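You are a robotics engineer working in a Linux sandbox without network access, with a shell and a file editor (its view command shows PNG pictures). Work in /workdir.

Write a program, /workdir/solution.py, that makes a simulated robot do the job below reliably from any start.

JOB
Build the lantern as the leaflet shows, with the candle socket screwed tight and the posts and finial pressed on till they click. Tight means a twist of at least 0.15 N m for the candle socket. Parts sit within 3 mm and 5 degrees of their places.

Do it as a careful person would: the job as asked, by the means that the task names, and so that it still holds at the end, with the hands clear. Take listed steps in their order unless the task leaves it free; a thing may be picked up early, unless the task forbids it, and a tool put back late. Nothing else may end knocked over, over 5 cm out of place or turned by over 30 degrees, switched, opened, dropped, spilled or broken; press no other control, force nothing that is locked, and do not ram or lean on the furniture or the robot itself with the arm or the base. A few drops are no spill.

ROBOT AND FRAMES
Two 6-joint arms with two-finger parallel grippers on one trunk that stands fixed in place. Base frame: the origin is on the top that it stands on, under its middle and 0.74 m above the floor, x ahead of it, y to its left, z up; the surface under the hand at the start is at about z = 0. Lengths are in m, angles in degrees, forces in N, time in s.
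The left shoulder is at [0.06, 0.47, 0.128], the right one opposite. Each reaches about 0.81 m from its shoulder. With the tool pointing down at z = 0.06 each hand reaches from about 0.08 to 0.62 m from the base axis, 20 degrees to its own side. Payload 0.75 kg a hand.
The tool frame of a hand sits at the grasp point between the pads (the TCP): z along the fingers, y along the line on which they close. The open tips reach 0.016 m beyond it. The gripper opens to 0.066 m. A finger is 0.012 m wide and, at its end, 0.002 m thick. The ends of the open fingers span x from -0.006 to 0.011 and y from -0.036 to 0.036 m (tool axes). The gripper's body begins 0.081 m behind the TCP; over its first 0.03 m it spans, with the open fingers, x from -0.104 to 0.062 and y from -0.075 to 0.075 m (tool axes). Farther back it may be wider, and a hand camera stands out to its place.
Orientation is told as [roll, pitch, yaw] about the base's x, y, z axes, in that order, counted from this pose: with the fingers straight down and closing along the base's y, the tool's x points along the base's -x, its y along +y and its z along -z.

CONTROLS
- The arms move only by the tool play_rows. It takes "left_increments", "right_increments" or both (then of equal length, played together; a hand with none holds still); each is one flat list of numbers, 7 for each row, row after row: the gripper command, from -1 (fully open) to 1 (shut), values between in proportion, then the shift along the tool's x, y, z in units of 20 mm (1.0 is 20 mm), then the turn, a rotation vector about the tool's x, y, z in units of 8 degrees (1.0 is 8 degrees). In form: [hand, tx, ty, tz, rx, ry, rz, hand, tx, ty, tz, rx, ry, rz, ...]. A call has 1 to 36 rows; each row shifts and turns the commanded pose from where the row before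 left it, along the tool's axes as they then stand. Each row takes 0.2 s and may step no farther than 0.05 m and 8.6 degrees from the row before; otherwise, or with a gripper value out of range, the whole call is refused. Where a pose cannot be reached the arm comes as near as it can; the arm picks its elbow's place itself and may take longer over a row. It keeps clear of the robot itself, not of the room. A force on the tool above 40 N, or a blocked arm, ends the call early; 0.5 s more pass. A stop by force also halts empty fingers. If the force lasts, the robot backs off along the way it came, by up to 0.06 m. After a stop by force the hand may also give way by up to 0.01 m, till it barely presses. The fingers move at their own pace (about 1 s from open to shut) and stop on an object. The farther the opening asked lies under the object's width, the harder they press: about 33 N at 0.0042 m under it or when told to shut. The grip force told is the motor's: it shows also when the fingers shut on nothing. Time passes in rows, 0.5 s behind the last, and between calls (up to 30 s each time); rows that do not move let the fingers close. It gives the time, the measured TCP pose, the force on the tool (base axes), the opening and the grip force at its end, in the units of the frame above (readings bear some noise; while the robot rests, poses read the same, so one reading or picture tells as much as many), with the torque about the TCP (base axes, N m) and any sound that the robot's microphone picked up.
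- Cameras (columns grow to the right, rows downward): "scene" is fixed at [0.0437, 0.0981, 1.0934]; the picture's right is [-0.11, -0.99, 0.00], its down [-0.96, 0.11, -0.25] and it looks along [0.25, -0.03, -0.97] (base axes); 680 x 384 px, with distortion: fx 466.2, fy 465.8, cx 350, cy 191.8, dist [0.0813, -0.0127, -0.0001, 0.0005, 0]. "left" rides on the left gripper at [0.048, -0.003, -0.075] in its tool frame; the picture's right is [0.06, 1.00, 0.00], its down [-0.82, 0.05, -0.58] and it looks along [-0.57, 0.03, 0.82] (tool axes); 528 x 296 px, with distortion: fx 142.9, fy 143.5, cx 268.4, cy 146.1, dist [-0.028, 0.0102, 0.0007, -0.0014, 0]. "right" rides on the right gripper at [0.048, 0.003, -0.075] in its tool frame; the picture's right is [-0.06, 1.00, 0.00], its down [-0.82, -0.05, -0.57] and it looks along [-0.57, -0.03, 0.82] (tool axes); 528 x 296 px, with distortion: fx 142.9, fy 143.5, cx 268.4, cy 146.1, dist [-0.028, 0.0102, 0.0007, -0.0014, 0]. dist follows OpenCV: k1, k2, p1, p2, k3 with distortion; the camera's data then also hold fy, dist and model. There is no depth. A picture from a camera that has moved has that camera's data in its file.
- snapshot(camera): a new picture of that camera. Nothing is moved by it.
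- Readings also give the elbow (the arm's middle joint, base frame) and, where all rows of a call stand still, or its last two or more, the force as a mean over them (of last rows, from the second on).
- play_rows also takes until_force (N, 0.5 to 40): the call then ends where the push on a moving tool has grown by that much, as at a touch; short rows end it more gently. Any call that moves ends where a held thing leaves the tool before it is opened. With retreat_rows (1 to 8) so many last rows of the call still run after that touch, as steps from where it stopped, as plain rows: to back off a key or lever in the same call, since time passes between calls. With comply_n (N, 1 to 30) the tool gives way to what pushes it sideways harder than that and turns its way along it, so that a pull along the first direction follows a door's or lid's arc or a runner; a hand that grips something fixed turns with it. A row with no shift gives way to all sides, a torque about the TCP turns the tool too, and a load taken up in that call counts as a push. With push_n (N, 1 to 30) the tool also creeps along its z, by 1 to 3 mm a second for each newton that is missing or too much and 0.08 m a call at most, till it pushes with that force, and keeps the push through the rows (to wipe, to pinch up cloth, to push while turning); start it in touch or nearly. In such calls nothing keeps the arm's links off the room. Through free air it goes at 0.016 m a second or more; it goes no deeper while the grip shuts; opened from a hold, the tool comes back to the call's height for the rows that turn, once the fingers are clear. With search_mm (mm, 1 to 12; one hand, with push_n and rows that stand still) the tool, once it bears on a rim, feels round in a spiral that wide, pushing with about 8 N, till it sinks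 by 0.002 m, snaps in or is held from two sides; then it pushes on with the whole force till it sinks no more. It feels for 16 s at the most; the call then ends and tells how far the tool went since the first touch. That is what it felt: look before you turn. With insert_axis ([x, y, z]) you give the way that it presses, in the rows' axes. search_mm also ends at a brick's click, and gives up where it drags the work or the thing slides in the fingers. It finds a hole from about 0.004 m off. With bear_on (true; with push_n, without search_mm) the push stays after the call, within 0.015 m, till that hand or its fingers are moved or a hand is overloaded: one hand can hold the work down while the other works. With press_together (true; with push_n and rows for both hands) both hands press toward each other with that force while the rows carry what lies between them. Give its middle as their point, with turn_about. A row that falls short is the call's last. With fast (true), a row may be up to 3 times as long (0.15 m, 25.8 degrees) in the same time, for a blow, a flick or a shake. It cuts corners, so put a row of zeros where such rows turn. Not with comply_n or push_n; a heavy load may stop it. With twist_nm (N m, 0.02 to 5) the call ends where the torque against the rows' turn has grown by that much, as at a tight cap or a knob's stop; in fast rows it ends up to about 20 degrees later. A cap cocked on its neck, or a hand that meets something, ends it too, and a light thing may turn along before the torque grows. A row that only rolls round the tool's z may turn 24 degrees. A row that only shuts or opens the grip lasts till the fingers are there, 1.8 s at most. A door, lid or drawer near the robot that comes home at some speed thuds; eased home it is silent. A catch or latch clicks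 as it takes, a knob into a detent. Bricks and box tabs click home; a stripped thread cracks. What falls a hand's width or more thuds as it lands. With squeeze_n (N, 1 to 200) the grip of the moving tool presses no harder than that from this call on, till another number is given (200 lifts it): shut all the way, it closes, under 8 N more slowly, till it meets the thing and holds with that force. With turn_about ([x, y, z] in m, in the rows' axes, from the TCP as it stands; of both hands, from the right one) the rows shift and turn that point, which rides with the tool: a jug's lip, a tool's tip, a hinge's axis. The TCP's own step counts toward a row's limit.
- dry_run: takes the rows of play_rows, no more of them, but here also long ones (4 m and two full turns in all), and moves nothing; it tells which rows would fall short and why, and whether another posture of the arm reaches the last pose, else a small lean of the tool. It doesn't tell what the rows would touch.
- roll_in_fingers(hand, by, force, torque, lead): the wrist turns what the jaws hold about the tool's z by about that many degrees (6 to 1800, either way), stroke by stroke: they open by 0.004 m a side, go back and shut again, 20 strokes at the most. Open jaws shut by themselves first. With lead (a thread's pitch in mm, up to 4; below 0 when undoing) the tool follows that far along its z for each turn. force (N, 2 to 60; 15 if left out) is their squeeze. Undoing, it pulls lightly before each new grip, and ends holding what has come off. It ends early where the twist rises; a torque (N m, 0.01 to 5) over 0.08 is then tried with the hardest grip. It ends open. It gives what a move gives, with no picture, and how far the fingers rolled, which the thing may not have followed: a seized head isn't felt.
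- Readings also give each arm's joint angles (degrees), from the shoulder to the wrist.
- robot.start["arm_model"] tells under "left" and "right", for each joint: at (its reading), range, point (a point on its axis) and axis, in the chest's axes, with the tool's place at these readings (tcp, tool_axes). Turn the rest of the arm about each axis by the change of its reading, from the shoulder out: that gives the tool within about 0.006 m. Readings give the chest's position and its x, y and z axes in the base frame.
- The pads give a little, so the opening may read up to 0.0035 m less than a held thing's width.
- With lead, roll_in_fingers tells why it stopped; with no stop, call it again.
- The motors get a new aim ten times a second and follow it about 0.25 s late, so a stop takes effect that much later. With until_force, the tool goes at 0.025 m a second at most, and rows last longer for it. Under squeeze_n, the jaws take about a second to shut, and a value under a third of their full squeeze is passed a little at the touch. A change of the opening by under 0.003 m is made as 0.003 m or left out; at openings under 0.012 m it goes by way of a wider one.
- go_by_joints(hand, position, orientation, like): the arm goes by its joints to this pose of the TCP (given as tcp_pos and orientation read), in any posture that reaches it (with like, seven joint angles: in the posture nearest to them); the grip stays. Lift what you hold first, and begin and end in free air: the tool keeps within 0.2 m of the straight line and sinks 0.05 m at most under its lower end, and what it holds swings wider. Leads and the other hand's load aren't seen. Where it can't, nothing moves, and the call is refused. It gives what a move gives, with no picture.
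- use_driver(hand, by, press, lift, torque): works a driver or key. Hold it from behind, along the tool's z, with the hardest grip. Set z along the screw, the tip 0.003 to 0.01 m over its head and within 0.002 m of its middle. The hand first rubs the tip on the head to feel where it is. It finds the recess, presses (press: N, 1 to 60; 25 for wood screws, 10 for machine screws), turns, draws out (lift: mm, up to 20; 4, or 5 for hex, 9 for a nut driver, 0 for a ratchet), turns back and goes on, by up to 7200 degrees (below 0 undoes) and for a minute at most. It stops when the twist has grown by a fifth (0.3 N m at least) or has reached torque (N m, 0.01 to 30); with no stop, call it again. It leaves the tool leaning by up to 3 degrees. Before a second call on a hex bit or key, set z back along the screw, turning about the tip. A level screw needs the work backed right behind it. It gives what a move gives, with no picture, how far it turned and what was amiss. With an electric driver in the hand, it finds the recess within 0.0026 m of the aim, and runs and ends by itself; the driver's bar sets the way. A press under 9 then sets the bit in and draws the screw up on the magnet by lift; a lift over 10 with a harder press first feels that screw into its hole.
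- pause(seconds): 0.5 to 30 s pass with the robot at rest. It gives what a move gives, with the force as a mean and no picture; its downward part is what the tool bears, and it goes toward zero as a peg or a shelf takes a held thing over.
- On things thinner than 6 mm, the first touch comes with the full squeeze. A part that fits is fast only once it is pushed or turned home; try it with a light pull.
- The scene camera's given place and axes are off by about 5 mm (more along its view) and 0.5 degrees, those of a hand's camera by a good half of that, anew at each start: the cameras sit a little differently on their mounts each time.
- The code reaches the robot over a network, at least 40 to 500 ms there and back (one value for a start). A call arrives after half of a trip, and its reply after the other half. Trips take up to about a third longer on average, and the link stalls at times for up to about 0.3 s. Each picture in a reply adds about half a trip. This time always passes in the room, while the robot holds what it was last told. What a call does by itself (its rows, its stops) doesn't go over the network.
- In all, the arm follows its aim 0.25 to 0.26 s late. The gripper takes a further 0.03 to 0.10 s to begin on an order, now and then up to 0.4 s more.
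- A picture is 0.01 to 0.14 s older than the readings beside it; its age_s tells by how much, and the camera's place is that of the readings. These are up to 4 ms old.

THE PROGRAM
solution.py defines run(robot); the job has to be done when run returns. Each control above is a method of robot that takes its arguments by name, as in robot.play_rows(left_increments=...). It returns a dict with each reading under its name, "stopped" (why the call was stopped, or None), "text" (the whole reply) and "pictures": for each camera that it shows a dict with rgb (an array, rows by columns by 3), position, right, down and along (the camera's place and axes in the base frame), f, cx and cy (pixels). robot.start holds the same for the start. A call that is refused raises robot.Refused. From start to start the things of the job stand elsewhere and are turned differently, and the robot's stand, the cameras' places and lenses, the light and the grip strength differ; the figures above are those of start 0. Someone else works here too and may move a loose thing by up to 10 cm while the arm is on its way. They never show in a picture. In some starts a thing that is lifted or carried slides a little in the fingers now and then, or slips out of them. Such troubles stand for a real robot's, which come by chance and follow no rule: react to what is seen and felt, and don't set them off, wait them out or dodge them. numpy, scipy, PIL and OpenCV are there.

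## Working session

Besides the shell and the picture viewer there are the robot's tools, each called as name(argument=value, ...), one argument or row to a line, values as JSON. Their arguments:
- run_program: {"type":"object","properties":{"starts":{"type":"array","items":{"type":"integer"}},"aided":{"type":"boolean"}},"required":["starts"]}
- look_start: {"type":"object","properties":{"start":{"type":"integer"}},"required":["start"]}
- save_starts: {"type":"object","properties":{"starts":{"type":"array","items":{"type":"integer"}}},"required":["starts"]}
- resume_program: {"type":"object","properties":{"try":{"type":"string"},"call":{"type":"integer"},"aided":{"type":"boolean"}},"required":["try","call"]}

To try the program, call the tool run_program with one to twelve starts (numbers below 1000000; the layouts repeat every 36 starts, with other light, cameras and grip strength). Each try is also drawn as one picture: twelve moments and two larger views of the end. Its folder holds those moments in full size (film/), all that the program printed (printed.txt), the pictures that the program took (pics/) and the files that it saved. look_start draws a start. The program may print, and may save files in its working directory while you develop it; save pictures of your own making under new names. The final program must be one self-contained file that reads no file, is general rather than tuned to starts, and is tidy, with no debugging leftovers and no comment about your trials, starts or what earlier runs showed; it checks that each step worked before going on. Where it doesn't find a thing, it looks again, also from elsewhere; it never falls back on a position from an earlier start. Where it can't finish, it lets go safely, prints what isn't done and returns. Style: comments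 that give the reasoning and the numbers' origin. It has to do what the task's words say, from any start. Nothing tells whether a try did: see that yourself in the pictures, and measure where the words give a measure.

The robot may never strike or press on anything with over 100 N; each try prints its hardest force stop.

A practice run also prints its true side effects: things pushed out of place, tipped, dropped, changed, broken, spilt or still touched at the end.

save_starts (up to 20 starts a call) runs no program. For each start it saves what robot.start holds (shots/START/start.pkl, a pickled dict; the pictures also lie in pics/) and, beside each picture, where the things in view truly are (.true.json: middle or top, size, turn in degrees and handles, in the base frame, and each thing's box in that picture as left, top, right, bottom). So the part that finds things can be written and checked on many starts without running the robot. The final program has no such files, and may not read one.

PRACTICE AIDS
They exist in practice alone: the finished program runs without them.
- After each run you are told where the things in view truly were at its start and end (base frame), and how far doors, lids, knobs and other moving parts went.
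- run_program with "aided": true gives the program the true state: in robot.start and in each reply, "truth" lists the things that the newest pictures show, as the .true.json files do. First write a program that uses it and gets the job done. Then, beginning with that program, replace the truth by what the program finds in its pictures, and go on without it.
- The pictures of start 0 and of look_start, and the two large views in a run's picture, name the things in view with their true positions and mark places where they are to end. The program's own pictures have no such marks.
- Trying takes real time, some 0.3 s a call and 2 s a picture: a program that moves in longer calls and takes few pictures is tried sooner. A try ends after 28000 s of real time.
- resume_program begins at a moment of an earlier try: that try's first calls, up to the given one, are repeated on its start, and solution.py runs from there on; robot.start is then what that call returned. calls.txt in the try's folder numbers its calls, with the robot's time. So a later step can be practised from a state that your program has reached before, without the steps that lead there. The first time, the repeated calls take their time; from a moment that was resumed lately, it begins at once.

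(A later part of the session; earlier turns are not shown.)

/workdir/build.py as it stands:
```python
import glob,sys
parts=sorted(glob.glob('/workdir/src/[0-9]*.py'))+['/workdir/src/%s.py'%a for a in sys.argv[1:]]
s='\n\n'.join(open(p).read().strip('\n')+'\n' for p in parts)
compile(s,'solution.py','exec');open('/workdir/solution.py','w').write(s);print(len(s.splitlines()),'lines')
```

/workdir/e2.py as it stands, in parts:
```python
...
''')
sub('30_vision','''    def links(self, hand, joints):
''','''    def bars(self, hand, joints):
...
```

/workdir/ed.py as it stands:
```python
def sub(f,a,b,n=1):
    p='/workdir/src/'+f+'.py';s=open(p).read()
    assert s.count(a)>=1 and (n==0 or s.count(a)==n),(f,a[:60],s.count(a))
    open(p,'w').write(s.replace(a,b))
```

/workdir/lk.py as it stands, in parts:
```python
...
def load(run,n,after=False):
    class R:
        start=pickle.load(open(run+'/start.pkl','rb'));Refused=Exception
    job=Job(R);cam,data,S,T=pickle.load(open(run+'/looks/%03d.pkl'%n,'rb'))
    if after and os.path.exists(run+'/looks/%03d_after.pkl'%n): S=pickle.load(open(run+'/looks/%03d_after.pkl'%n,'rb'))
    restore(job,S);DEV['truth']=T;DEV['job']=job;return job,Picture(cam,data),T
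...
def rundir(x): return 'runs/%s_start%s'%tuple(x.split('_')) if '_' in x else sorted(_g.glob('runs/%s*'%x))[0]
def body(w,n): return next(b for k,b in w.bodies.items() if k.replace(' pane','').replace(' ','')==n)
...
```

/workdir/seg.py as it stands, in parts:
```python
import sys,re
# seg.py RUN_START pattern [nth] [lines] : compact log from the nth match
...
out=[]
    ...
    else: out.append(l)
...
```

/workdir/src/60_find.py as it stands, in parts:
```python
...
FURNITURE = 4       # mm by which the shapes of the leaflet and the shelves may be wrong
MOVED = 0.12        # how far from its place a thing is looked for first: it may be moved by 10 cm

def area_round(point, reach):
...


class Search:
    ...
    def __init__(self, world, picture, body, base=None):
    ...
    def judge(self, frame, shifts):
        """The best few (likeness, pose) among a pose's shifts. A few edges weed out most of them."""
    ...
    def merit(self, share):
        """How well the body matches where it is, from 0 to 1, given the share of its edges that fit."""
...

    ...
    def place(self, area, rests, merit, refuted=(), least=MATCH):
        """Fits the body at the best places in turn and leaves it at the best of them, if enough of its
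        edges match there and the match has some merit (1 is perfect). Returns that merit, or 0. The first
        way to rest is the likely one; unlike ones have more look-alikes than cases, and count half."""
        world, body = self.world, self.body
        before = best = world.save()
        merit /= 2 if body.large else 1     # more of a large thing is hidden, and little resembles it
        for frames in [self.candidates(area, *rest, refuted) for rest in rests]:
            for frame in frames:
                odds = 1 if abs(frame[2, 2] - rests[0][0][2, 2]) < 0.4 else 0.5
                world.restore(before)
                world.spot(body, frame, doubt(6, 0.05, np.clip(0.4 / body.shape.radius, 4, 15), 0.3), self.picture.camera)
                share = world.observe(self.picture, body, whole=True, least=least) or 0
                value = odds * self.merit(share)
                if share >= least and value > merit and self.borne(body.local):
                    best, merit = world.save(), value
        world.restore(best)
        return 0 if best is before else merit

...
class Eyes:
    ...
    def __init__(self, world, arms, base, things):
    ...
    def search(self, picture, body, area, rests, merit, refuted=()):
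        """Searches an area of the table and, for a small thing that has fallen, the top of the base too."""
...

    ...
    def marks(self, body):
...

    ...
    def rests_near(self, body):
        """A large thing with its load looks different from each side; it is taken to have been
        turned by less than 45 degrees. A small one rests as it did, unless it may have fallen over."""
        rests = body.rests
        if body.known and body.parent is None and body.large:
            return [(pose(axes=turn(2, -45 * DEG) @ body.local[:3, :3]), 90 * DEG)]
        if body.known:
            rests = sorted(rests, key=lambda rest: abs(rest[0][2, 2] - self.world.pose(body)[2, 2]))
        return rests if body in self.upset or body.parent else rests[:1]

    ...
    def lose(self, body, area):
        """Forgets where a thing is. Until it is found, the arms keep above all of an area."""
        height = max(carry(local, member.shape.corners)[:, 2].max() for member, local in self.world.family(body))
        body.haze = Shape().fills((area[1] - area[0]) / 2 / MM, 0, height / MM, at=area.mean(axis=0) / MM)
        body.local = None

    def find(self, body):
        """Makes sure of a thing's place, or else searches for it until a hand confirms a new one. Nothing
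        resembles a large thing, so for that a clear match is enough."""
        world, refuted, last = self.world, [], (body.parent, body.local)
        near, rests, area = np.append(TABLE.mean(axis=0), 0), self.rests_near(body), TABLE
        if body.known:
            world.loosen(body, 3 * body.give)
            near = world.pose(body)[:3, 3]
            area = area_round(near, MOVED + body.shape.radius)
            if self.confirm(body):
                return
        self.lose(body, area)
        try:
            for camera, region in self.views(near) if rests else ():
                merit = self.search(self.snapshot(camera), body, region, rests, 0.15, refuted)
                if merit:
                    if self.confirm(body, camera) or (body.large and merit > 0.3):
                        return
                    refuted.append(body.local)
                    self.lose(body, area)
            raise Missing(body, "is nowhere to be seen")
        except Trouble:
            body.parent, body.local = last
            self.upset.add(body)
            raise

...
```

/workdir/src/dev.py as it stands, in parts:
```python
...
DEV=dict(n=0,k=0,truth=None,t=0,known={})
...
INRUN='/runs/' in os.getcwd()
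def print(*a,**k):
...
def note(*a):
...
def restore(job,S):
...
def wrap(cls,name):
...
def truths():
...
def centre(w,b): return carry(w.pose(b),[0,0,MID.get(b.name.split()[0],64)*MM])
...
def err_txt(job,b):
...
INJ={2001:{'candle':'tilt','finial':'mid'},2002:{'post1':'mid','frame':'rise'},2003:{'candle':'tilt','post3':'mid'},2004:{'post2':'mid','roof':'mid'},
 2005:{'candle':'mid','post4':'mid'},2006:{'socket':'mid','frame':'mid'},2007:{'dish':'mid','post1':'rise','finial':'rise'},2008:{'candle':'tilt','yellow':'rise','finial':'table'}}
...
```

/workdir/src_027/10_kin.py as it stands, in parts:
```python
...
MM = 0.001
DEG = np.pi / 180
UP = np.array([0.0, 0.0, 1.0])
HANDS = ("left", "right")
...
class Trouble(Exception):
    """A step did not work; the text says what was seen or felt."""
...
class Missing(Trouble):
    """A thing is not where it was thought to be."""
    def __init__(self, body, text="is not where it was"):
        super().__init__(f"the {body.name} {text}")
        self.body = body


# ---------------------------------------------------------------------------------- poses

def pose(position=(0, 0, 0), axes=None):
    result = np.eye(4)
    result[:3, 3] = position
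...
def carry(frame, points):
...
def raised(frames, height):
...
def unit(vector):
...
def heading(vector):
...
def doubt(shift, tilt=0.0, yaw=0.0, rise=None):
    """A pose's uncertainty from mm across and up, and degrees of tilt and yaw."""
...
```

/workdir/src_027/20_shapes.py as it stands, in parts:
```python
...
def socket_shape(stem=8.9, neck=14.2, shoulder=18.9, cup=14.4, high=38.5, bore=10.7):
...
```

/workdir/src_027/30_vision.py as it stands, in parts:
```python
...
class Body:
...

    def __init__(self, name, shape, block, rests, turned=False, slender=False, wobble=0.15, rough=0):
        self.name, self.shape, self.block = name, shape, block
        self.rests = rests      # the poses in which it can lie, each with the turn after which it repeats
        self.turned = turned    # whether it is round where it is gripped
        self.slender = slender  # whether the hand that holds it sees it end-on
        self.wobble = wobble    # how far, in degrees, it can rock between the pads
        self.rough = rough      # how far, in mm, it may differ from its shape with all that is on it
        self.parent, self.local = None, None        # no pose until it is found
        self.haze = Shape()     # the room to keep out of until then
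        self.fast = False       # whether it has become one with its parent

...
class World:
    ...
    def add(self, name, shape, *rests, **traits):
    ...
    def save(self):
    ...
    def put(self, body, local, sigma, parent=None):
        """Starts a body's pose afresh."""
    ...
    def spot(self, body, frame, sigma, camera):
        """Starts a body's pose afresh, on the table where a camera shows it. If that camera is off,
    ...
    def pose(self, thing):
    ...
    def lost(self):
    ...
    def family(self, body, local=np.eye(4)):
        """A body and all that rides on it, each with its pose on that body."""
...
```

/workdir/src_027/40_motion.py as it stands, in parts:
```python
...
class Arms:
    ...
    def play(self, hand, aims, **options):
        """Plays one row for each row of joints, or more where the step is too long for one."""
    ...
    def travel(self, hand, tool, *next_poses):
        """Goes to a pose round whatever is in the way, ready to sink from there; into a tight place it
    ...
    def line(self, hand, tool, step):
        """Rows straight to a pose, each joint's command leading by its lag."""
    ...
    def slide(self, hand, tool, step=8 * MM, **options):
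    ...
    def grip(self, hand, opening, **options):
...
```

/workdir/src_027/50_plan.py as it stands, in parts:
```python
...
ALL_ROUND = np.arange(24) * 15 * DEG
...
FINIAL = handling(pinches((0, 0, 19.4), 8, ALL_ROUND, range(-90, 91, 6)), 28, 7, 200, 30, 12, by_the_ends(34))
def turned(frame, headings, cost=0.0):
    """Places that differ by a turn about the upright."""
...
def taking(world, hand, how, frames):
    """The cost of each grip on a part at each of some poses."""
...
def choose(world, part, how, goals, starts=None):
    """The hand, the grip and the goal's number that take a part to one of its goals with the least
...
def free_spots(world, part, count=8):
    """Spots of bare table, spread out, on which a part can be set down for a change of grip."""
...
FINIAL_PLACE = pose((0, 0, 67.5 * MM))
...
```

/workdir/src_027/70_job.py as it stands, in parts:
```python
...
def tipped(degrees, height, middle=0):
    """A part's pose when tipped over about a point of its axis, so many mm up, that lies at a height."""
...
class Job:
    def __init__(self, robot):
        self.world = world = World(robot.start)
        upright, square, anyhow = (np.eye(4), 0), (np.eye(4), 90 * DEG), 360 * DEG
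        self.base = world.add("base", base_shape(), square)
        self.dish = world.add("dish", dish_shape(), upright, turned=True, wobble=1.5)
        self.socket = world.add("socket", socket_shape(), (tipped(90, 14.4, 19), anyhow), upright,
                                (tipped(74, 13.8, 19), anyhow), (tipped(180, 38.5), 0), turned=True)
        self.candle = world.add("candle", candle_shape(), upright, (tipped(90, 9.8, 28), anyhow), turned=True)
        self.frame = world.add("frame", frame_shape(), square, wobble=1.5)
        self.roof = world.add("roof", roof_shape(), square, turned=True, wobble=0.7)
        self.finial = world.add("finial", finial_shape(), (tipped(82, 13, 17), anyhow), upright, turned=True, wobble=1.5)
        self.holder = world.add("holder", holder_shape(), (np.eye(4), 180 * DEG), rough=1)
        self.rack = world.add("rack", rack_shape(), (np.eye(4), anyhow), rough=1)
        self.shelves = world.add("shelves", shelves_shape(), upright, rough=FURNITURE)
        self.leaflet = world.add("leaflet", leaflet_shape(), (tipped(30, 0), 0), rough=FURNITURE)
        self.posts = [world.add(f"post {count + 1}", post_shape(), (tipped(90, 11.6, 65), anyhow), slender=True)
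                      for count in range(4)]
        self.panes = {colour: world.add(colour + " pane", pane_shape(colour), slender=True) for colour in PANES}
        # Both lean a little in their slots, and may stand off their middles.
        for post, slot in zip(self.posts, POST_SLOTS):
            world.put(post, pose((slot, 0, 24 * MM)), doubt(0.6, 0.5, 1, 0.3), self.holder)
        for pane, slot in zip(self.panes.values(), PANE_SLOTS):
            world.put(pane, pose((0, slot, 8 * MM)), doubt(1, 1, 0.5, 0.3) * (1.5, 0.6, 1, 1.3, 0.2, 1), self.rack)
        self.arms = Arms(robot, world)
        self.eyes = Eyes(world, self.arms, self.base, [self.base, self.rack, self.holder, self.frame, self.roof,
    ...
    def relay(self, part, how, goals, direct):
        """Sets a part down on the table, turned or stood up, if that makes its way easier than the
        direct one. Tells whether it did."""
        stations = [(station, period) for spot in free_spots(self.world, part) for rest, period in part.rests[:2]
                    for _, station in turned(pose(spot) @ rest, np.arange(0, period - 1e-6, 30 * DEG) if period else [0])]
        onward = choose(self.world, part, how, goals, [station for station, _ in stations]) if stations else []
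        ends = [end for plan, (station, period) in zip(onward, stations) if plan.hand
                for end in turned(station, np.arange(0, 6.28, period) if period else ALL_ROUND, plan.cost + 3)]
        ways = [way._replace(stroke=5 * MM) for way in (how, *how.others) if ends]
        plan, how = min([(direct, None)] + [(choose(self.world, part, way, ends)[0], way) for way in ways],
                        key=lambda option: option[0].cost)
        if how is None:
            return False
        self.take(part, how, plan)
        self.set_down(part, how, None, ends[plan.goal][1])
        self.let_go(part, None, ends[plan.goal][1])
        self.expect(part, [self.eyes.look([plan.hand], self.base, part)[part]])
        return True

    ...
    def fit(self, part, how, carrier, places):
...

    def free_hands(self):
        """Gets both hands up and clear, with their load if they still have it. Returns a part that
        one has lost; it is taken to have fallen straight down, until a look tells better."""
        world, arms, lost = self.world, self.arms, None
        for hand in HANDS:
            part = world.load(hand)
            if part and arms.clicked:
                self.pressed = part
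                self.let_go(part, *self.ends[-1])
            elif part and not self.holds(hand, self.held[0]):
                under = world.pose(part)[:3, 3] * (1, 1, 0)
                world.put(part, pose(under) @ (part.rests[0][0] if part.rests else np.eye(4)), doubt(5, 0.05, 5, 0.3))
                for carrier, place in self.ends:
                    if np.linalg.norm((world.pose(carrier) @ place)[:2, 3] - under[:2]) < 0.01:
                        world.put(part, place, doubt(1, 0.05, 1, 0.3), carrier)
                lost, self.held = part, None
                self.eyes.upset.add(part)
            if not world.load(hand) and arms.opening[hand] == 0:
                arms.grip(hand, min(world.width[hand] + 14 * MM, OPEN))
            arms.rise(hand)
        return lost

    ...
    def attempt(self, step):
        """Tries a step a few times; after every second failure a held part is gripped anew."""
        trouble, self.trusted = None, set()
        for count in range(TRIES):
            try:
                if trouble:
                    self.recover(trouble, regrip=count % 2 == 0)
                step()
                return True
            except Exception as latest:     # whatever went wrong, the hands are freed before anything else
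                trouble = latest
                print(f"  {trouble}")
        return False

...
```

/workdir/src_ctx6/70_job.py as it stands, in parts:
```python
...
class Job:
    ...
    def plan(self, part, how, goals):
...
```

```bash
cd /workdir && for f in runs/02[1-7]_*/log.txt; do grep -n -i "left the tool\|slipped out\|held thing" $f | grep -v injected | grep "#" | head -2 | while IFS=: read n rest; do echo "== $f"; sed -n "$((n-6)),$((n))p" $f | grep -v "look\|astray\|  err" | cut -c1-150; done; done 2>/dev/null | head -70
```

```text
== runs/022_start1/log.txt
   short 0.5
  #58 t162 l r3 {'squeeze_n': 200} F[0 1 2] w28.1  
  #59 t164 l r4  F[-1  0 -6] w28.1  
SET socket on base lean 63
  #61 t168 l r26  F[0 0 1] w0.0 row 14 (left hand): held thing left tool 
== runs/023_start13/log.txt
  #55 t164 l r8 {'until_force': 10} F[2 0 3] w54.1  
   short 0.9
  #57 t167 l r3 {'squeeze_n': 15} F[2 0 3] w37.4  
  #58 t169 l r7  F[ 0 -2 -1] w2.7 row 6 (left hand): held thing left tool 
== runs/024_start53/log.txt
  #54 t159 l r5  F[-1  1  3] w43.8  
  #55 t162 l r8 {'until_force': 10} F[ 1 -2  4] w43.8  
   short 1.7
  #57 t165 l r3 {'squeeze_n': 200} F[-1  0  2] w28.2  
  #58 t167 l r4  F[-1  2  0] w0.0 row 4 (left hand): held thing left tool 
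== runs/026_start1002/log.txt
  #68 t166 l r5  F[0 2 2] w42.0  
  #69 t169 l r8 {'until_force': 10} F[ 1 -1  4] w42.0  
   short 0.5
  #71 t171 l r3 {'squeeze_n': 200} F[ 1 -1  5] w28.1  
  #72 t173 l r4  F[ 2 -1  0] w0.0 row 4 (left hand): held thing left tool 
== runs/026_start1002/log.txt
   short 1.3
  #185 t424 l r3 {'squeeze_n': 200} F[-1  2  3] w22.1  
  #186 t426 l r5  F[ 1  0 -4] w22.1  
SET post 1 on base lean 10
  #188 t428 l r11  F[-2  5 -3] w0.0 row 6 (left hand): held thing left tool 
== runs/026_start99/log.txt
  #64 t184 l r5  F[1 0 4] w42.0  
  #65 t187 l r8 {'until_force': 10} F[1 2 4] w42.0  
   short 0.1
  #67 t189 l r3 {'squeeze_n': 200} F[0 0 3] w28.2  
  #68 t192 l r4  F[ 3 -1  0] w0.0 row 4 (left hand): held thing left tool 
== runs/026_start99/log.txt
  #485 t1052 r r5  F[-1  0  2] w46.2  
  #486 t1055 r r8 {'until_force': 10} F[1 1 4] w46.2  
   short -0.1
  #488 t1057 r r3 {'squeeze_n': 200} F[2 1 4] w30.6  
  #489 t1060 r r4  F[-2  0  0] w0.0 row 4 (right hand): held thing left tool 
== runs/027_start2003/log.txt
  #145 t385 l r5  F[-3  1  2] w35.2  
  #146 t388 l r8 {'until_force': 10} F[-1  1  2] w35.2  
   short -0.3
  #148 t391 l r3 {'squeeze_n': 15} F[-2  1  2] w19.1  
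  #149 t393 l r4  F[-1  2 -2] w0.0 row 4 (left hand): held thing left tool 
```

```bash
cd /workdir && export OMP_NUM_THREADS=1 OPENBLAS_NUM_THREADS=1 && python3 seg.py 027_2001 'INJECT finial' 0 22 8 | cut -c1-190; cat > t27.py <<'E'
from lk import *
job,pic,T=load(rundir('027_2001'),159);w=job.world;p=job.finial
print(np.round(w.pose(p),3).tolist(), w.pose(job.base)[:3,3]*1e3)
goals=[(c,w.pose(job.roof)@pl) for c,pl in turned(FINIAL_PLACE,ALL_ROUND)]
for how in (FINIAL,)+FINIAL.others:
  for h in HANDS:
    c=taking(w,h,how,[w.pose(p)])[0];print(h,np.isfinite(c).sum(),c.min())
sp=free_spots(w,p);print(np.round(sp,2).tolist())
st=[(s,per) for spot in sp for rest,per in p.rests[:2] for _,s in turned(pose(spot)@rest,np.arange(0,per-1e-6,30*DEG) if per else [0])]
on=choose(w,p,FINIAL,goals,[s for s,_ in st]);print(sorted(round(x.cost,1) for x in on)[:10])
E
python3 t27.py
```

```text
look153 l base:0.81 finial:0.95(0.1 0.3d)E[-0.1 -0.4 -0.1]
#428 l r8 UF F[ 0 -1 3] w42.0 err [-0.1 -0.1 1.2]mm [-0.1 0.0 0.3]d
short 1.2
look154 l finial:0.82(0.1 0.4d)E[-0.0 -0.4 -0.1]
#430 l r3 {'squeeze_n': 200} F[ 2 -3 5] w25.2
#431 l r12 F[ 1 0 -5] w25.2 err [-0.6 -0.2 0.4]mm [-0.4 0.1 -0.0]d
INJECT finial mid
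inj there is no room for the left arm
#432 l r3 F[ 2 -1 -4] w36.4 {'heard': 'thud'}
a move was cut short: the held thing left the tool (injected)
TROUBLE a move was cut short: the held thing left the tool (injected)
#434 l r3 F[ 2 -1 -3] w14.0
FIND finial
#436 r r22 F[4 2 4] w46.4
#437 l r27 F[0 0 4] w65.6
search finial left k156 0.3339759358014528 m0.47 err 3 1s
search finial left k156 0 m0.00 err -1 0s
look156 l base:0.56 holder:1.00 finial:0.66(76.3 139.0d)E[0.1 -1.8 -0.9]
no grip takes the finial to its place
TROUBLE no grip takes the finial to its place regrip
no grip takes the finial to its place
TROUBLE no grip takes the finial to its place
no grip takes the finial to its place
TROUBLE no grip takes the finial to its place regrip
no grip takes the finial to its place
TROUBLE no grip takes the finial to its place
no grip takes the finial to its place
[[0.139, -0.015, 0.99, 0.114], [0.002, 1.0, 0.015, 0.175], [-0.99, 0.0, 0.139, 0.011], [0.0, 0.0, 0.0, 1.0]] [193.1  54.4   0. ]
left 0 inf
right 0 inf
left 0 inf
right 0 inf
[[0.37, 0.03, 0.0], [0.39, 0.11, 0.0], [0.41, -0.03, 0.0], [0.27, 0.23, 0.0], [0.19, 0.25, 0.0], [0.11, 0.25, 0.0], [0.23, 0.31, 0.0], [0.43, -0.19, 0.0]]
[np.float64(0.3), np.float64(0.3), np.float64(0.3), np.float64(0.3), np.float64(0.3), np.float64(0.3), np.float64(0.6), np.float64(1.3), np.float64(1.5), np.float64(1.5)]
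```

```bash
cd /workdir && export OMP_NUM_THREADS=1 OPENBLAS_NUM_THREADS=1
cat > e5.py <<'E'
from ed import sub
sub('10_kin','''        self.body = body

''','''        self.body = body


class Lost(Missing):
    """A search of the whole table has not found a thing."""

''')
sub('30_vision','''    def __init__(self, name, shape, block, rests, turned=False, slender=False, wobble=0.15, rough=0):
        self.name, self.shape, self.block = name, shape, block
        self.rests = rests      # the poses in which it can lie, each with the turn after which it repeats
''','''    def __init__(self, name, shape, block, rests, falls=(), turned=False, slender=False, wobble=0.15, rough=0):
        self.name, self.shape, self.block = name, shape, block
        self.rests = rests      # the poses in which it can lie, each with the turn after which it repeats
        self.falls = falls      # more of them, in which only a fall leaves it
''')
sub('60_find','''MOVED = 0.12 ''','''ASKEW = doubt(10, 7, 10, 12)    # a slender thing may land on others, or lean on them; they are 24 to 36 mm high
MOVED = 0.12 ''')
sub('60_find','''                odds = 1 if abs(frame[2, 2] - rests[0][0][2, 2]) < 0.4 else 0.5
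                world.restore(before)
                world.spot(body, frame, doubt(6, 0.05, np.clip(0.4 / body.shape.radius, 4, 15), 0.3), self.picture.camera)
''','''                odds = 1 if body.slender or abs(frame[2, 2] - rests[0][0][2, 2]) < 0.6 else 0.5
                world.restore(before)
                world.spot(body, frame, sigma, self.picture.camera)
''')
sub('60_find','''        before = best = world.save()
''','''        before = best = world.save()
        sigma = ASKEW if body.slender else doubt(6, 0.05, np.clip(0.4 / body.shape.radius, 4, 15), 0.3)
''')
sub('60_find','''        rests = body.rests
''','''        rests = [*body.rests, *body.falls]
''')
sub('60_find','''        height = max(carry(local, member.shape.corners)[:, 2].max() for member, local in self.world.family(body))
''','''        corners = np.vstack([carry(local, member.shape.corners) for member, local in self.world.family(body)])
        height = np.ptp(corners[:, 2])
''')
sub('60_find','''raise Missing(body, "is nowhere to be seen")''','''raise Lost(body, "is nowhere to be seen")''')
sub('70_job','''        self.socket = world.add("socket", socket_shape(), (tipped(90, 14.4, 19), anyhow), upright,
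                                (tipped(74, 13.8, 19), anyhow), (tipped(180, 38.5), 0), turned=True)''','''        self.socket = world.add("socket", socket_shape(), (tipped(90, 14.4, 19), anyhow), upright,
                                falls=[(tipped(74, 13.8, 19), anyhow), (tipped(180, 38.5), 0)], turned=True)''')
sub('70_job','''(tipped(82, 13, 17), anyhow), upright, turned=True, wobble=1.5)''','''(tipped(82, 13, 17), anyhow), upright,
                                falls=[(tipped(110, 14, 17), anyhow)], turned=True, wobble=1.5)''')
sub('70_job','''(tipped(90, 11.6, 65), anyhow), slender=True)
                      for count in range(4)]''','''(tipped(90, 11.6, 65), anyhow),
                                falls=[(tipped(0, 14), 90 * DEG)], slender=True) for count in range(4)]''')
sub('70_job','part.rests[:2]','part.rests')
sub('70_job','''    def free_hands(self):
        """Gets both hands up and clear, with their load if they still have it. Returns a part that
        one has lost; it is taken to have fallen straight down, until a look tells better."""
''','''    def trace(self, part):
        """A part that has left the fingers is taken to have fallen straight down, until a look tells
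        better. A slender one may have stayed on its feet, and the arms must not knock it over."""
        world, hung = self.world, self.world.pose(part)
        if part.slender:
            world.put(part, raised(hung, ASKEW[2] - self.eyes.marks(part)[:, 2].min()), ASKEW)
        else:
            world.put(part, pose(hung[:3, 3] * (1, 1, 0)) @ part.rests[0][0], doubt(5, 0.05, 5, 0.3))
        for carrier, place in self.ends:
            if np.hypot(*(world.pose(carrier) @ place - hung)[:2, 3]) < 0.01:
                world.put(part, place, doubt(1, 0.05, 1, 0.3) if carrier or not part.slender else ASKEW, carrier)
        self.eyes.upset.add(part)

    def free_hands(self):
        """Gets both hands up and clear, with their load if they still have it. Returns a part that
        one has lost."""
''')
sub('70_job','''                under = world.pose(part)[:3, 3] * (1, 1, 0)
                world.put(part, pose(under) @ (part.rests[0][0] if part.rests else np.eye(4)), doubt(5, 0.05, 5, 0.3))
                for carrier, place in self.ends:
                    if np.linalg.norm((world.pose(carrier) @ place)[:2, 3] - under[:2]) < 0.01:
                        world.put(part, place, doubt(1, 0.05, 1, 0.3), carrier)
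                lost, self.held = part, None
                self.eyes.upset.add(part)
''','''                self.trace(part)
                lost, self.held = part, None
''')
sub('70_job','''                trouble = latest
                print(f"  {trouble}")
''','''                print(f"  {latest}")
                if isinstance(latest, Lost) and isinstance(trouble, Lost):
                    break
                trouble = latest
''')
E
python3 e5.py && cat > t28.py <<'E'
from lk import *
import glob
# search the fallen post in logged pictures
for run,ks in (('027_2004',[67,68,69,70,79,80,81]),('027_2002',[47,48,49,50,51,111,112,113,114]),('027_2005',[90,91,92,93])):
  for k in ks:
    job,pic,T=load(rundir(run),k);w=job.world
    T=truths();t=[x for x in T if x['name']=='grooved post' and x['centre'][2]<.082]
    if not t: print(run,k,pic.camera,'-');continue
    t=t[0];p=next((p for p in job.posts if p.parent is None),None)
    if p is None: print(run,k,'none');continue
    p.local=None;job.eyes.upset.add(p);t0=time.time()
    m=job.eyes.search(pic,p,area_round(np.array(t['centre']),.12),job.eyes.rests_near(p),.15)
    print(run,k,pic.camera,'z%.0f tilt%d'%(t['centre'][2]*1e3,t['tilt']),'m%.2f'%m,((centre(w,p)-t['centre'])*1e3,'tilt %.0f'%(np.arccos(p.local[2,2])/DEG)) if m else '','%.0fs'%(time.time()-t0))
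E
python3 -u t28.py
```

```text
027_2004 67 scene z78 tilt0 m0.24 (array([-13.5,  -6.4,  14.2]), 'tilt 8') 6s
027_2004 68 left z78 tilt0 m0.35 (array([1.9, 2.2, 0.2]), 'tilt 0') 11s
027_2004 69 left z78 tilt0 m0.29 (array([ 2.6,  3.2, -0.1]), 'tilt 2') 12s
027_2004 70 scene z36 tilt90 m0.23 (array([ 6.1, -2.2, 38. ]), 'tilt 4') 6s
027_2004 79 left z36 tilt90 m0.31 (array([ 2.1,  0.7, -4.3]), 'tilt 87') 9s
027_2004 80 left z36 tilt90 m0.25 (array([ 2.3,  2.5, -1.5]), 'tilt 91') 11s
027_2004 81 left z36 tilt90 m0.24 (array([26.5,  5.3, -3.5]), 'tilt 72') 10s
027_2002 47 scene z78 tilt0 m0.20 (array([-5.1, -1.8,  3.2]), 'tilt 4') 7s
027_2002 48 left z78 tilt0 m0.21 (array([-0.8,  0.8, -0.4]), 'tilt 0') 12s
027_2002 49 left z78 tilt0 m0.58 (array([-0.1,  0.5, -0.8]), 'tilt 0') 12s
027_2002 50 scene z78 tilt0 m0.20 (array([-0. ,  0.3, -2.4]), 'tilt 0') 7s
027_2002 51 scene z78 tilt0 m0.21 (array([-6.5, -2.5,  8.4]), 'tilt 3') 6s
027_2002 111 scene z12 tilt90 m0.28 (array([ 1.4,  0.9, -3.2]), 'tilt 90') 7s
027_2002 112 left z12 tilt90 m0.31 (array([ 0.6,  0.3, -1.7]), 'tilt 90') 11s
027_2002 113 scene z12 tilt90 m0.00  5s
027_2002 114 left z12 tilt90 m0.31 (array([ 0.5,  0.8, -0.9]), 'tilt 90') 16s
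027_2005 90 scene z12 tilt90 m0.39 (array([-0.5, -5.2,  2.5]), 'tilt 93') 7s
027_2005 91 left z12 tilt90 m0.22 (array([ 0.5, -3.7, -0.3]), 'tilt 89') 12s
027_2005 92 left z12 tilt90 m0.31 (array([ 0.7, -4. , -0.7]), 'tilt 91') 12s
027_2005 93 scene z12 tilt90 m0.43 (array([  0.8, -25.6,  63.7]), 'tilt 19') 7s
```

```bash
cd /workdir && export OMP_NUM_THREADS=1 OPENBLAS_NUM_THREADS=1 && cat > e5.py <<'E'
from ed import sub
sub('60_find','''        """How well the body matches where it is, from 0 to 1, given the share of its edges that fit."""
        return share * sum(score for score, _ in self.judge(self.body.local, np.zeros((1, 3))))
''','''        """How well the body matches where it is, given the share of its edges that fit; 1 is perfect.
        More of a large or long thing is hidden, and little resembles it, so its match counts double."""
        likeness = sum(score for score, _ in self.judge(self.body.local, np.zeros((1, 3))))
        return share * likeness * (2 if self.body.large or self.body.slender else 1)
''')
sub('60_find','''        merit /= 2 if body.large else 1     # more of a large thing is hidden, and little resembles it
''','')
sub('60_find','(body.large and merit > 0.3)','(body.large and merit > 0.6)')
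sub('60_find',''' has some merit (1 is perfect). Returns''',''' has some merit. Returns''')
E
python3 e5.py && cat > t29.py <<'E'
from lk import *
for run,ks in (('027_2001',[155,156]),):
  for k in ks:
    job,pic,T=load(rundir(run),k);w=job.world
    t=[x for x in truths() if x['name']=='roof finial'][0];p=job.finial
    for rests in ([p.rests[0]],p.falls,[*p.rests,*p.falls]):
      p.local=None;job.eyes.upset.add(p)
      m=job.eyes.search(pic,p,area_round(np.array(t['centre']),.06),rests,.15)
      print(run,k,pic.camera,t['tilt'],t['yaw'],'m%.2f'%m,((centre(w,p)-t['centre'])*1e3,'tilt %.0f hd %.0f'%(np.arccos(p.local[2,2])/DEG,heading(p.local[:3,2])/DEG)) if m else '')
E
python3 -u t29.py && python3 lk.py 027_2001 156 finial 70
```

```text
027_2001 155 scene 110 52.0 m0.50 (array([-1.4, -0.9, -1. ]), 'tilt 82 hd -26')
027_2001 155 scene 110 52.0 m0.60 (array([-0.2, -1.2,  0. ]), 'tilt 110 hd -26')
027_2001 155 scene 110 52.0 m0.63 (array([-0.2, -1.3,  0. ]), 'tilt 110 hd -26')
027_2001 156 left 110 52.0 m0.36 (array([-1.1, -1.6, -1. ]), 'tilt 82 hd -1')
027_2001 156 left 110 52.0 m0.42 (array([-0.6, -2. , -0. ]), 'tilt 110 hd -29')
027_2001 156 left 110 52.0 m0.42 (array([-0.6, -2.1, -0. ]), 'tilt 110 hd -29')
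```

```bash
cd /workdir && export OMP_NUM_THREADS=1 OPENBLAS_NUM_THREADS=1 && cat > e5.py <<'E'
from ed import sub
sub('dev','''if INRUN:
  @wrap(Eyes,'snapshot')''','''for _s in range(3000,3100):
    _r=np.random.default_rng(_s);INJ[_s]={'post%d'%(k+1):str(_r.choice(['fly1','fly2','fly3','fly4','fly6'])) for k in range(4)};INJ[_s].update(green=str(_r.choice(['rise','fly1'])),blue=str(_r.choice(['rise','fly1','fly2'])))
if INRUN:
  @wrap(Eyes,'snapshot')''')
sub('dev','''        if where in('mid','tilt'):''','''        if where.startswith('fly'):
            way=unit((w.pose(self.base)-P)[:3,3]*(1,1,0))*(.07 if part in self.posts else .025)+.04*UP
            aims=a.line(h,pose(way)@w.pose(h),12*MM);k=min(int(where[3])-1,len(aims)-1)
            a.opening[h]=np.array([0]*k+[how.width+16*MM]*(len(aims)-k))
            try: a.play(h,aims)
            finally: a.opening[h]=how.width+16*MM
            a.slide(h,raised(w.pose(h),.02));a.grip(h,0)
            raise Trouble('a move was cut short: the held thing left the tool (injected)')
        if where in('mid','tilt'):''')
sub('dev','''        DEV['step']=i
''','''        DEV['step']=i
        if 3000<=int(me)<3100 and i in(1,2,3,9,10,11,12): continue
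''')
sub('dev','''    print('TAKE',part.name,plan.hand''','''    if part in self.eyes.upset: note('   RETAKE',part.name,'on',part.parent and part.parent.name,'tilt %.0f z %.0f'%(np.arccos(self.world.pose(part)[2,2])/DEG,centre(self.world,part)[2]/MM),err_txt(self,part))
    print('TAKE',part.name,plan.hand''')
E
python3 e5.py && python3 build.py dev && timeout 500 python3 mock.py 3 2>&1 | tail -3 | cut -c1-200
```

```text
2627 lines
3 dis:l0(0)0 soc:l-36(2)54 swl225 can:l0(0)0 pos:l0(0)0 pos:l0(0)0 pos:l0(0)0 pos:l0(0)0 gre:l20(0)20 blu:l20(0)20 red:l20(0)20 yel:l30(1)30 fra:r45(4)45 roo:l50(3)50 fin:l10(3)-72 | 764s 218 calls cp
```

run_program(
  starts=[3001,3002,3003,3004,3005,3006,3007,3008],
  aided=true,
)

```text
start 3001: the program ran to its end; ended at 2369 s after 672 calls; force stops 0; side effects: none; picture: runs/028_start3001/film.png
truly, at the start (base frame, m): lantern base middle [0.309, 0.018, 0.026], turned 15.0 degrees; drip dish middle [0.059, 0.132, 0.006], turned -10.0 degrees; lantern candle middle [0.162, 0.022, 0.031], turned -99.0 degrees; blue pane middle [0.273, -0.157, 0.072], turned -93.0 degrees; yellow pane middle [0.363, -0.161, 0.072], turned -93.0 degrees; red pane middle [0.318, -0.159, 0.072], turned -93.0 degrees; green pane middle [0.225, -0.155, 0.072], turned -93.0 degrees; top frame middle [0.382, -0.398, 0.007], turned -16.0 degrees; tin roof middle [0.087, -0.268, 0.04], turned -126.0 degrees; candle socket middle [0.373, 0.286, 0.015], turned 37.0 degrees; grooved post middle [0.296, 0.341, 0.088], turned -104.0 degrees; grooved post middle [0.282, 0.286, 0.088], turned -104.0 degrees; grooved post middle [0.269, 0.232, 0.088], turned -104.0 degrees; grooved post middle [0.256, 0.178, 0.088], turned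 -104.0 degrees; roof finial middle [0.371, 0.383, 0.013], turned 59.0 degrees; post holder middle [0.276, 0.259, 0.012], turned -104.0 degrees
truly, at the end (base frame, m): lantern base middle [0.309, 0.018, 0.026], turned 15.0 degrees; drip dish middle [0.059, 0.132, 0.006], turned -10.0 degrees; lantern candle middle [0.162, 0.022, 0.031], turned -99.0 degrees; blue pane middle [0.296, -0.158, 0.088], turned -93.0 degrees; yellow pane middle [0.36, -0.161, 0.072], turned -93.0 degrees; red pane middle [0.318, -0.159, 0.072], turned -93.0 degrees; green pane middle [0.363, 0.032, 0.1], turned -74.0 degrees; top frame middle [0.382, -0.398, 0.007], turned -16.0 degrees; tin roof middle [0.087, -0.268, 0.04], turned -126.0 degrees; candle socket middle [0.373, 0.286, 0.015], turned 37.0 degrees; grooved post middle [0.271, -0.05, 0.1], turned -164.0 degrees; grooved post middle [0.377, -0.02, 0.1], turned -74.0 degrees; grooved post middle [0.242, 0.056, 0.1], turned -164.0 degrees; grooved post middle [0.348, 0.086, 0.1], turned -164.0 degrees; roof finial middle [0.376, 0.381, 0.013], turned -4.0 degrees; tack tin middle [0.59, -0.5, 0.146], turned -90.0 degrees
GAVE UP the green and blue panes

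start 3002: the program ran to its end; ended at 805 s after 310 calls; force stops 0; side effects: none; picture: runs/028_start3002/film.png
truly, at the start (base frame, m): lantern base middle [0.224, 0.061, 0.026], turned 81.0 degrees; drip dish middle [0.18, 0.28, 0.006], turned -154.0 degrees; lantern candle middle [0.323, 0.506, 0.031], turned -72.0 degrees; blue pane middle [0.312, -0.113, 0.072], turned -100.0 degrees; yellow pane middle [0.4, -0.129, 0.072], turned -100.0 degrees; red pane middle [0.356, -0.121, 0.072], turned -100.0 degrees; green pane middle [0.265, -0.104, 0.072], turned -100.0 degrees; top frame middle [0.465, -0.332, 0.007], turned -180.0 degrees; tin roof middle [0.188, -0.296, 0.04], turned 87.0 degrees; candle socket middle [0.373, 0.433, 0.015], turned -139.0 degrees; grooved post middle [0.273, 0.382, 0.088], turned -93.0 degrees; grooved post middle [0.27, 0.326, 0.088], turned -93.0 degrees; grooved post middle [0.267, 0.27, 0.088], turned -93.0 degrees; grooved post middle [0.265, 0.214, 0.088], turned -93.0 degrees; roof finial middle [0.353, 0.209, 0.013], turned -89.0 degrees; pane holder middle [0.332, -0.117, 0.017], turned -100.0 degrees
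truly, at the end (base frame, m): lantern base middle [0.224, 0.061, 0.026], turned 81.0 degrees; drip dish middle [0.18, 0.28, 0.006], turned -154.0 degrees; lantern candle middle [0.323, 0.506, 0.031], turned -72.0 degrees; blue pane middle [0.308, -0.112, 0.072], turned -101.0 degrees; yellow pane middle [0.397, -0.129, 0.072], turned -101.0 degrees; red pane middle [0.352, -0.121, 0.072], turned -101.0 degrees; green pane middle [0.253, -0.222, 0.019], turned 25.0 degrees; top frame middle [0.465, -0.332, 0.007], turned -180.0 degrees; tin roof middle [0.188, -0.296, 0.04], turned 87.0 degrees; candle socket middle [0.373, 0.433, 0.015], turned -139.0 degrees; grooved post middle [0.178, 0.124, 0.1], turned 82.0 degrees; grooved post middle [0.27, -0.002, 0.1], turned 172.0 degrees; grooved post middle [0.161, 0.015, 0.1], turned -99.0 degrees; grooved post middle [0.287, 0.106, 0.1], turned -8.0 degrees; roof finial middle [0.358, 0.209, 0.013], turned -26.0 degrees; post holder middle [0.267, 0.302, 0.012], turned -92.0 degrees
GAVE UP the green and blue panes

start 3003: the program ran to its end; ended at 549 s after 144 calls; force stops 0; side effects: none; picture: runs/028_start3003/film.png
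truly, at the start (base frame, m): lantern base middle [0.291, 0.06, 0.026], turned -83.0 degrees; drip dish middle [0.219, 0.241, 0.006], turned -52.0 degrees; lantern candle middle [0.451, 0.236, 0.031], turned 165.0 degrees; blue pane middle [0.236, -0.161, 0.072], turned -71.0 degrees; yellow pane middle [0.321, -0.132, 0.072], turned -71.0 degrees; red pane middle [0.278, -0.147, 0.072], turned -71.0 degrees; green pane middle [0.19, -0.177, 0.072], turned -71.0 degrees; top frame middle [0.477, -0.275, 0.007], turned -102.0 degrees; tin roof middle [0.23, -0.341, 0.04], turned -20.0 degrees; candle socket middle [0.428, 0.169, 0.015], turned 34.0 degrees; grooved post middle [0.315, 0.386, 0.088], turned -80.0 degrees; grooved post middle [0.324, 0.331, 0.088], turned -80.0 degrees; grooved post middle [0.333, 0.276, 0.088], turned -80.0 degrees; grooved post middle [0.343, 0.22, 0.088], turned -80.0 degrees; roof finial middle [0.104, 0.312, 0.013], turned -16.0 degrees; pane holder middle [0.256, -0.154, 0.017], turned -71.0 degrees
truly, at the end (base frame, m): lantern base middle [0.291, 0.06, 0.026], turned -83.0 degrees; drip dish middle [0.219, 0.241, 0.006], turned -52.0 degrees; lantern candle middle [0.451, 0.236, 0.031], turned 165.0 degrees; blue pane middle [0.236, -0.161, 0.072], turned -71.0 degrees; yellow pane middle [0.321, -0.132, 0.072], turned -71.0 degrees; red pane middle [0.278, -0.147, 0.072], turned -71.0 degrees; green pane middle [0.19, -0.177, 0.072], turned -71.0 degrees; top frame middle [0.477, -0.275, 0.007], turned -102.0 degrees; tin roof middle [0.23, -0.341, 0.04], turned -20.0 degrees; candle socket middle [0.428, 0.169, 0.015], turned 34.0 degrees; grooved post middle [0.308, 0.338, 0.102], turned -65.0 degrees; grooved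 post middle [0.325, 0.32, 0.089], turned -80.0 degrees; grooved post middle [0.333, 0.276, 0.088], turned -80.0 degrees; grooved post middle [0.342, 0.221, 0.088], turned -80.0 degrees; roof finial middle [0.104, 0.312, 0.013], turned -16.0 degrees; tack tin middle [0.64, -0.45, 0.146], turned -90.0 degrees
GAVE UP the first post

start 3004: the program ran to its end; ended at 437 s after 117 calls; force stops 0; side effects: none; picture: runs/028_start3004/film.png
truly, at the start (base frame, m): lantern base middle [0.198, 0.093, 0.026], turned -175.0 degrees; drip dish middle [0.377, 0.162, 0.006], turned 153.0 degrees; lantern candle middle [0.121, 0.216, 0.031], turned 28.0 degrees; blue pane middle [0.35, -0.095, 0.072], turned -93.0 degrees; yellow pane middle [0.44, -0.1, 0.072], turned -93.0 degrees; red pane middle [0.395, -0.097, 0.072], turned -93.0 degrees; green pane middle [0.302, -0.092, 0.072], turned -93.0 degrees; top frame middle [0.472, -0.252, 0.007], turned 95.0 degrees; tin roof middle [0.121, -0.195, 0.04], turned 129.0 degrees; candle socket middle [0.076, 0.269, 0.015], turned 140.0 degrees; grooved post middle [0.231, 0.398, 0.088], turned -71.0 degrees; grooved post middle [0.249, 0.344, 0.088], turned -71.0 degrees; grooved post middle [0.267, 0.291, 0.088], turned -71.0 degrees; grooved post middle [0.285, 0.238, 0.088], turned -71.0 degrees; roof finial middle [0.402, 0.347, 0.013], turned 42.0 degrees; tack tin middle [0.64, -0.45, 0.146], turned -90.0 degrees
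truly, at the end (base frame, m): lantern base middle [0.198, 0.093, 0.026], turned -175.0 degrees; drip dish middle [0.377, 0.162, 0.006], turned 153.0 degrees; lantern candle middle [0.121, 0.217, 0.031], turned 27.0 degrees; blue pane middle [0.35, -0.095, 0.072], turned -93.0 degrees; yellow pane middle [0.44, -0.1, 0.072], turned -93.0 degrees; red pane middle [0.395, -0.097, 0.072], turned -93.0 degrees; green pane middle [0.302, -0.092, 0.072], turned -93.0 degrees; top frame middle [0.472, -0.252, 0.007], turned 95.0 degrees; tin roof middle [0.121, -0.195, 0.04], turned 129.0 degrees; candle socket middle [0.076, 0.269, 0.015], turned 140.0 degrees; grooved post middle [0.231, 0.398, 0.088], turned -71.0 degrees; grooved post middle [0.249, 0.345, 0.088], turned -71.0 degrees; grooved post middle [0.267, 0.292, 0.088], turned -71.0 degrees; grooved post middle [0.192, 0.216, 0.021], turned -161.0 degrees; roof finial middle [0.402, 0.347, 0.013], turned 42.0 degrees; post holder middle [0.258, 0.318, 0.012], turned -71.0 degrees
GAVE UP the first post

start 3005: the program ran to its end; ended at 186 s after 63 calls; force stops 0; side effects: none; picture: runs/028_start3005/film.png
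truly, at the start (base frame, m): lantern base middle [0.314, 0.074, 0.026], turned 96.0 degrees; drip dish middle [0.461, 0.259, 0.006], turned 34.0 degrees; lantern candle middle [0.118, 0.242, 0.031], turned -67.0 degrees; blue pane middle [0.257, -0.12, 0.072], turned -100.0 degrees; yellow pane middle [0.346, -0.136, 0.072], turned -100.0 degrees; red pane middle [0.302, -0.128, 0.072], turned -100.0 degrees; green pane middle [0.21, -0.112, 0.072], turned -100.0 degrees; top frame middle [0.387, -0.31, 0.007], turned 86.0 degrees; tin roof middle [0.185, -0.278, 0.04], turned 162.0 degrees; candle socket middle [0.125, 0.042, 0.015], turned -176.0 degrees; grooved post middle [0.338, 0.38, 0.088], turned -82.0 degrees; grooved post middle [0.345, 0.324, 0.088], turned -82.0 degrees; grooved post middle [0.353, 0.269, 0.088], turned -82.0 degrees; grooved post middle [0.361, 0.213, 0.088], turned -82.0 degrees; roof finial middle [0.208, 0.306, 0.013], turned 107.0 degrees; pane holder middle [0.278, -0.124, 0.017], turned -100.0 degrees
truly, at the end (base frame, m): lantern base middle [0.314, 0.074, 0.026], turned 96.0 degrees; drip dish middle [0.461, 0.259, 0.006], turned 34.0 degrees; lantern candle middle [0.118, 0.242, 0.031], turned -67.0 degrees; blue pane middle [0.257, -0.12, 0.072], turned -100.0 degrees; yellow pane middle [0.346, -0.136, 0.072], turned -100.0 degrees; red pane middle [0.302, -0.128, 0.072], turned -100.0 degrees; green pane middle [0.21, -0.112, 0.072], turned -100.0 degrees; top frame middle [0.387, -0.31, 0.007], turned 86.0 degrees; tin roof middle [0.185, -0.278, 0.04], turned 162.0 degrees; candle socket middle [0.125, 0.042, 0.015], turned -176.0 degrees; grooved post middle [0.335, 0.361, 0.102], turned -82.0 degrees; grooved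 post middle [0.345, 0.324, 0.088], turned -82.0 degrees; grooved post middle [0.353, 0.269, 0.088], turned -82.0 degrees; grooved post middle [0.361, 0.214, 0.088], turned -82.0 degrees; roof finial middle [0.208, 0.306, 0.013], turned 107.0 degrees; tack tin middle [0.64, -0.45, 0.146], turned -90.0 degrees
GAVE UP the first post

start 3006: the program ran to its end; ended at 1031 s after 414 calls; force stops 0; side effects: none; picture: runs/028_start3006/film.png
truly, at the start (base frame, m): lantern base middle [0.263, 0.102, 0.026], turned -90.0 degrees; drip dish middle [0.478, 0.167, 0.006], turned 130.0 degrees; lantern candle middle [0.504, 0.313, 0.031], turned 78.0 degrees; blue pane middle [0.338, -0.084, 0.072], turned -102.0 degrees; yellow pane middle [0.426, -0.102, 0.072], turned -102.0 degrees; red pane middle [0.382, -0.093, 0.072], turned -102.0 degrees; green pane middle [0.291, -0.074, 0.072], turned -102.0 degrees; top frame middle [0.424, -0.288, 0.007], turned 96.0 degrees; tin roof middle [0.118, -0.242, 0.04], turned -126.0 degrees; candle socket middle [0.124, 0.115, 0.015], turned 114.0 degrees; grooved post middle [0.377, 0.428, 0.088], turned -114.0 degrees; grooved post middle [0.354, 0.377, 0.088], turned -114.0 degrees; grooved post middle [0.331, 0.326, 0.088], turned -114.0 degrees; grooved post middle [0.307, 0.275, 0.088], turned -114.0 degrees; roof finial middle [0.397, 0.189, 0.013], turned -142.0 degrees; pane holder middle [0.359, -0.088, 0.017], turned -102.0 degrees
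truly, at the end (base frame, m): lantern base middle [0.263, 0.102, 0.026], turned -90.0 degrees; drip dish middle [0.478, 0.167, 0.006], turned 130.0 degrees; lantern candle middle [0.504, 0.313, 0.031], turned 78.0 degrees; blue pane middle [0.264, 0.047, 0.1], turned 0.0 degrees; yellow pane middle [0.424, -0.101, 0.072], turned -101.0 degrees; red pane middle [0.382, -0.093, 0.072], turned -101.0 degrees; green pane middle [0.318, 0.101, 0.1], turned -90.0 degrees; top frame middle [0.424, -0.288, 0.007], turned 96.0 degrees; tin roof middle [0.118, -0.242, 0.04], turned -126.0 degrees; candle socket middle [0.124, 0.115, 0.015], turned 114.0 degrees; grooved post middle [0.209, 0.158, 0.1], turned 90.0 degrees; grooved post middle [0.208, 0.048, 0.1], turned -180.0 degrees; grooved post middle [0.318, 0.047, 0.1], turned 90.0 degrees; grooved post middle [0.319, 0.157, 0.1], turned -180.0 degrees; roof finial middle [0.397, 0.189, 0.013], turned -142.0 degrees; post holder middle [0.34, 0.353, 0.012], turned -115.0 degrees

start 3007: the program ran to its end; ended at 225 s after 79 calls; force stops 0; side effects: none; picture: runs/028_start3007/film.png
truly, at the start (base frame, m): lantern base middle [0.364, 0.086, 0.026], turned -79.0 degrees; drip dish middle [0.162, 0.101, 0.006], turned 173.0 degrees; lantern candle middle [0.203, 0.248, 0.031], turned -113.0 degrees; blue pane middle [0.26, -0.098, 0.072], turned -104.0 degrees; yellow pane middle [0.347, -0.12, 0.072], turned -104.0 degrees; red pane middle [0.304, -0.109, 0.072], turned -104.0 degrees; green pane middle [0.213, -0.086, 0.072], turned -104.0 degrees; top frame middle [0.376, -0.315, 0.007], turned 22.0 degrees; tin roof middle [0.058, -0.255, 0.04], turned -93.0 degrees;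 candle socket middle [0.087, 0.207, 0.015], turned 148.0 degrees; grooved post middle [0.34, 0.403, 0.088], turned -85.0 degrees; grooved post middle [0.345, 0.347, 0.088], turned -85.0 degrees; grooved post middle [0.349, 0.291, 0.088], turned -85.0 degrees; grooved post middle [0.354, 0.235, 0.088], turned -85.0 degrees; roof finial middle [0.223, 0.332, 0.013], turned 159.0 degrees; pane holder middle [0.28, -0.103, 0.017], turned -104.0 degrees
truly, at the end (base frame, m): lantern base middle [0.364, 0.086, 0.026], turned -79.0 degrees; drip dish middle [0.162, 0.101, 0.006], turned 173.0 degrees; lantern candle middle [0.203, 0.248, 0.031], turned -113.0 degrees; blue pane middle [0.26, -0.098, 0.072], turned -104.0 degrees; yellow pane middle [0.347, -0.12, 0.072], turned -104.0 degrees; red pane middle [0.304, -0.109, 0.072], turned -104.0 degrees; green pane middle [0.213, -0.086, 0.072], turned -104.0 degrees; top frame middle [0.376, -0.315, 0.007], turned 22.0 degrees; tin roof middle [0.058, -0.255, 0.04], turned -93.0 degrees; candle socket middle [0.087, 0.207, 0.015], turned 148.0 degrees; grooved post middle [0.344, 0.357, 0.101], turned -85.0 degrees; grooved post middle [0.345, 0.335, 0.089], turned -85.0 degrees; grooved post middle [0.349, 0.291, 0.088], turned -85.0 degrees; grooved post middle [0.354, 0.235, 0.088], turned -85.0 degrees; roof finial middle [0.223, 0.332, 0.013], turned 159.0 degrees; glue tin middle [0.64, 0.53, 0.159], turned -90.0 degrees
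GAVE UP the first post

start 3008: the program ran to its end; ended at 403 s after 106 calls; force stops 0; side effects: none; picture: runs/028_start3008/film.png
truly, at the start (base frame, m): lantern base middle [0.144, 0.207, 0.026], turned -130.0 degrees; drip dish middle [0.252, 0.562, 0.006], turned 102.0 degrees; lantern candle middle [0.417, 0.376, 0.031], turned 170.0 degrees; blue pane middle [0.21, -0.019, 0.072], turned -95.0 degrees; yellow pane middle [0.3, -0.026, 0.072], turned -95.0 degrees; red pane middle [0.255, -0.022, 0.072], turned -95.0 degrees; green pane middle [0.163, -0.015, 0.072], turned -95.0 degrees; top frame middle [0.402, -0.193, 0.007], turned 74.0 degrees; tin roof middle [0.138, -0.214, 0.04], turned -74.0 degrees; candle socket middle [0.167, 0.382, 0.015], turned 94.0 degrees; grooved post middle [0.331, 0.462, 0.088], turned -97.0 degrees; grooved post middle [0.325, 0.406, 0.088], turned -97.0 degrees; grooved post middle [0.318, 0.351, 0.088], turned -97.0 degrees; grooved post middle [0.312, 0.295, 0.088], turned -97.0 degrees; roof finial middle [0.304, 0.188, 0.013], turned 151.0 degrees; tack tin middle [0.64, -0.35, 0.146], turned -90.0 degrees
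truly, at the end (base frame, m): lantern base middle [0.144, 0.207, 0.026], turned -130.0 degrees; drip dish middle [0.252, 0.562, 0.006], turned 102.0 degrees; lantern candle middle [0.417, 0.376, 0.031], turned 170.0 degrees; blue pane middle [0.21, -0.019, 0.072], turned -95.0 degrees; yellow pane middle [0.3, -0.026, 0.072], turned -95.0 degrees; red pane middle [0.255, -0.022, 0.072], turned -95.0 degrees; green pane middle [0.163, -0.015, 0.072], turned -95.0 degrees; top frame middle [0.402, -0.193, 0.007], turned 74.0 degrees; tin roof middle [0.138, -0.214, 0.04], turned -74.0 degrees; candle socket middle [0.167, 0.382, 0.015], turned 94.0 degrees; grooved post middle [0.315, 0.441, 0.102], turned -97.0 degrees; grooved post middle [0.324, 0.406, 0.088], turned -96.0 degrees; grooved post middle [0.318, 0.351, 0.088], turned -96.0 degrees; grooved post middle [0.311, 0.295, 0.088], turned -96.0 degrees; roof finial middle [0.304, 0.188, 0.013], turned 151.0 degrees; post holder middle [0.321, 0.378, 0.012], turned -96.0 degrees
GAVE UP the first post
```

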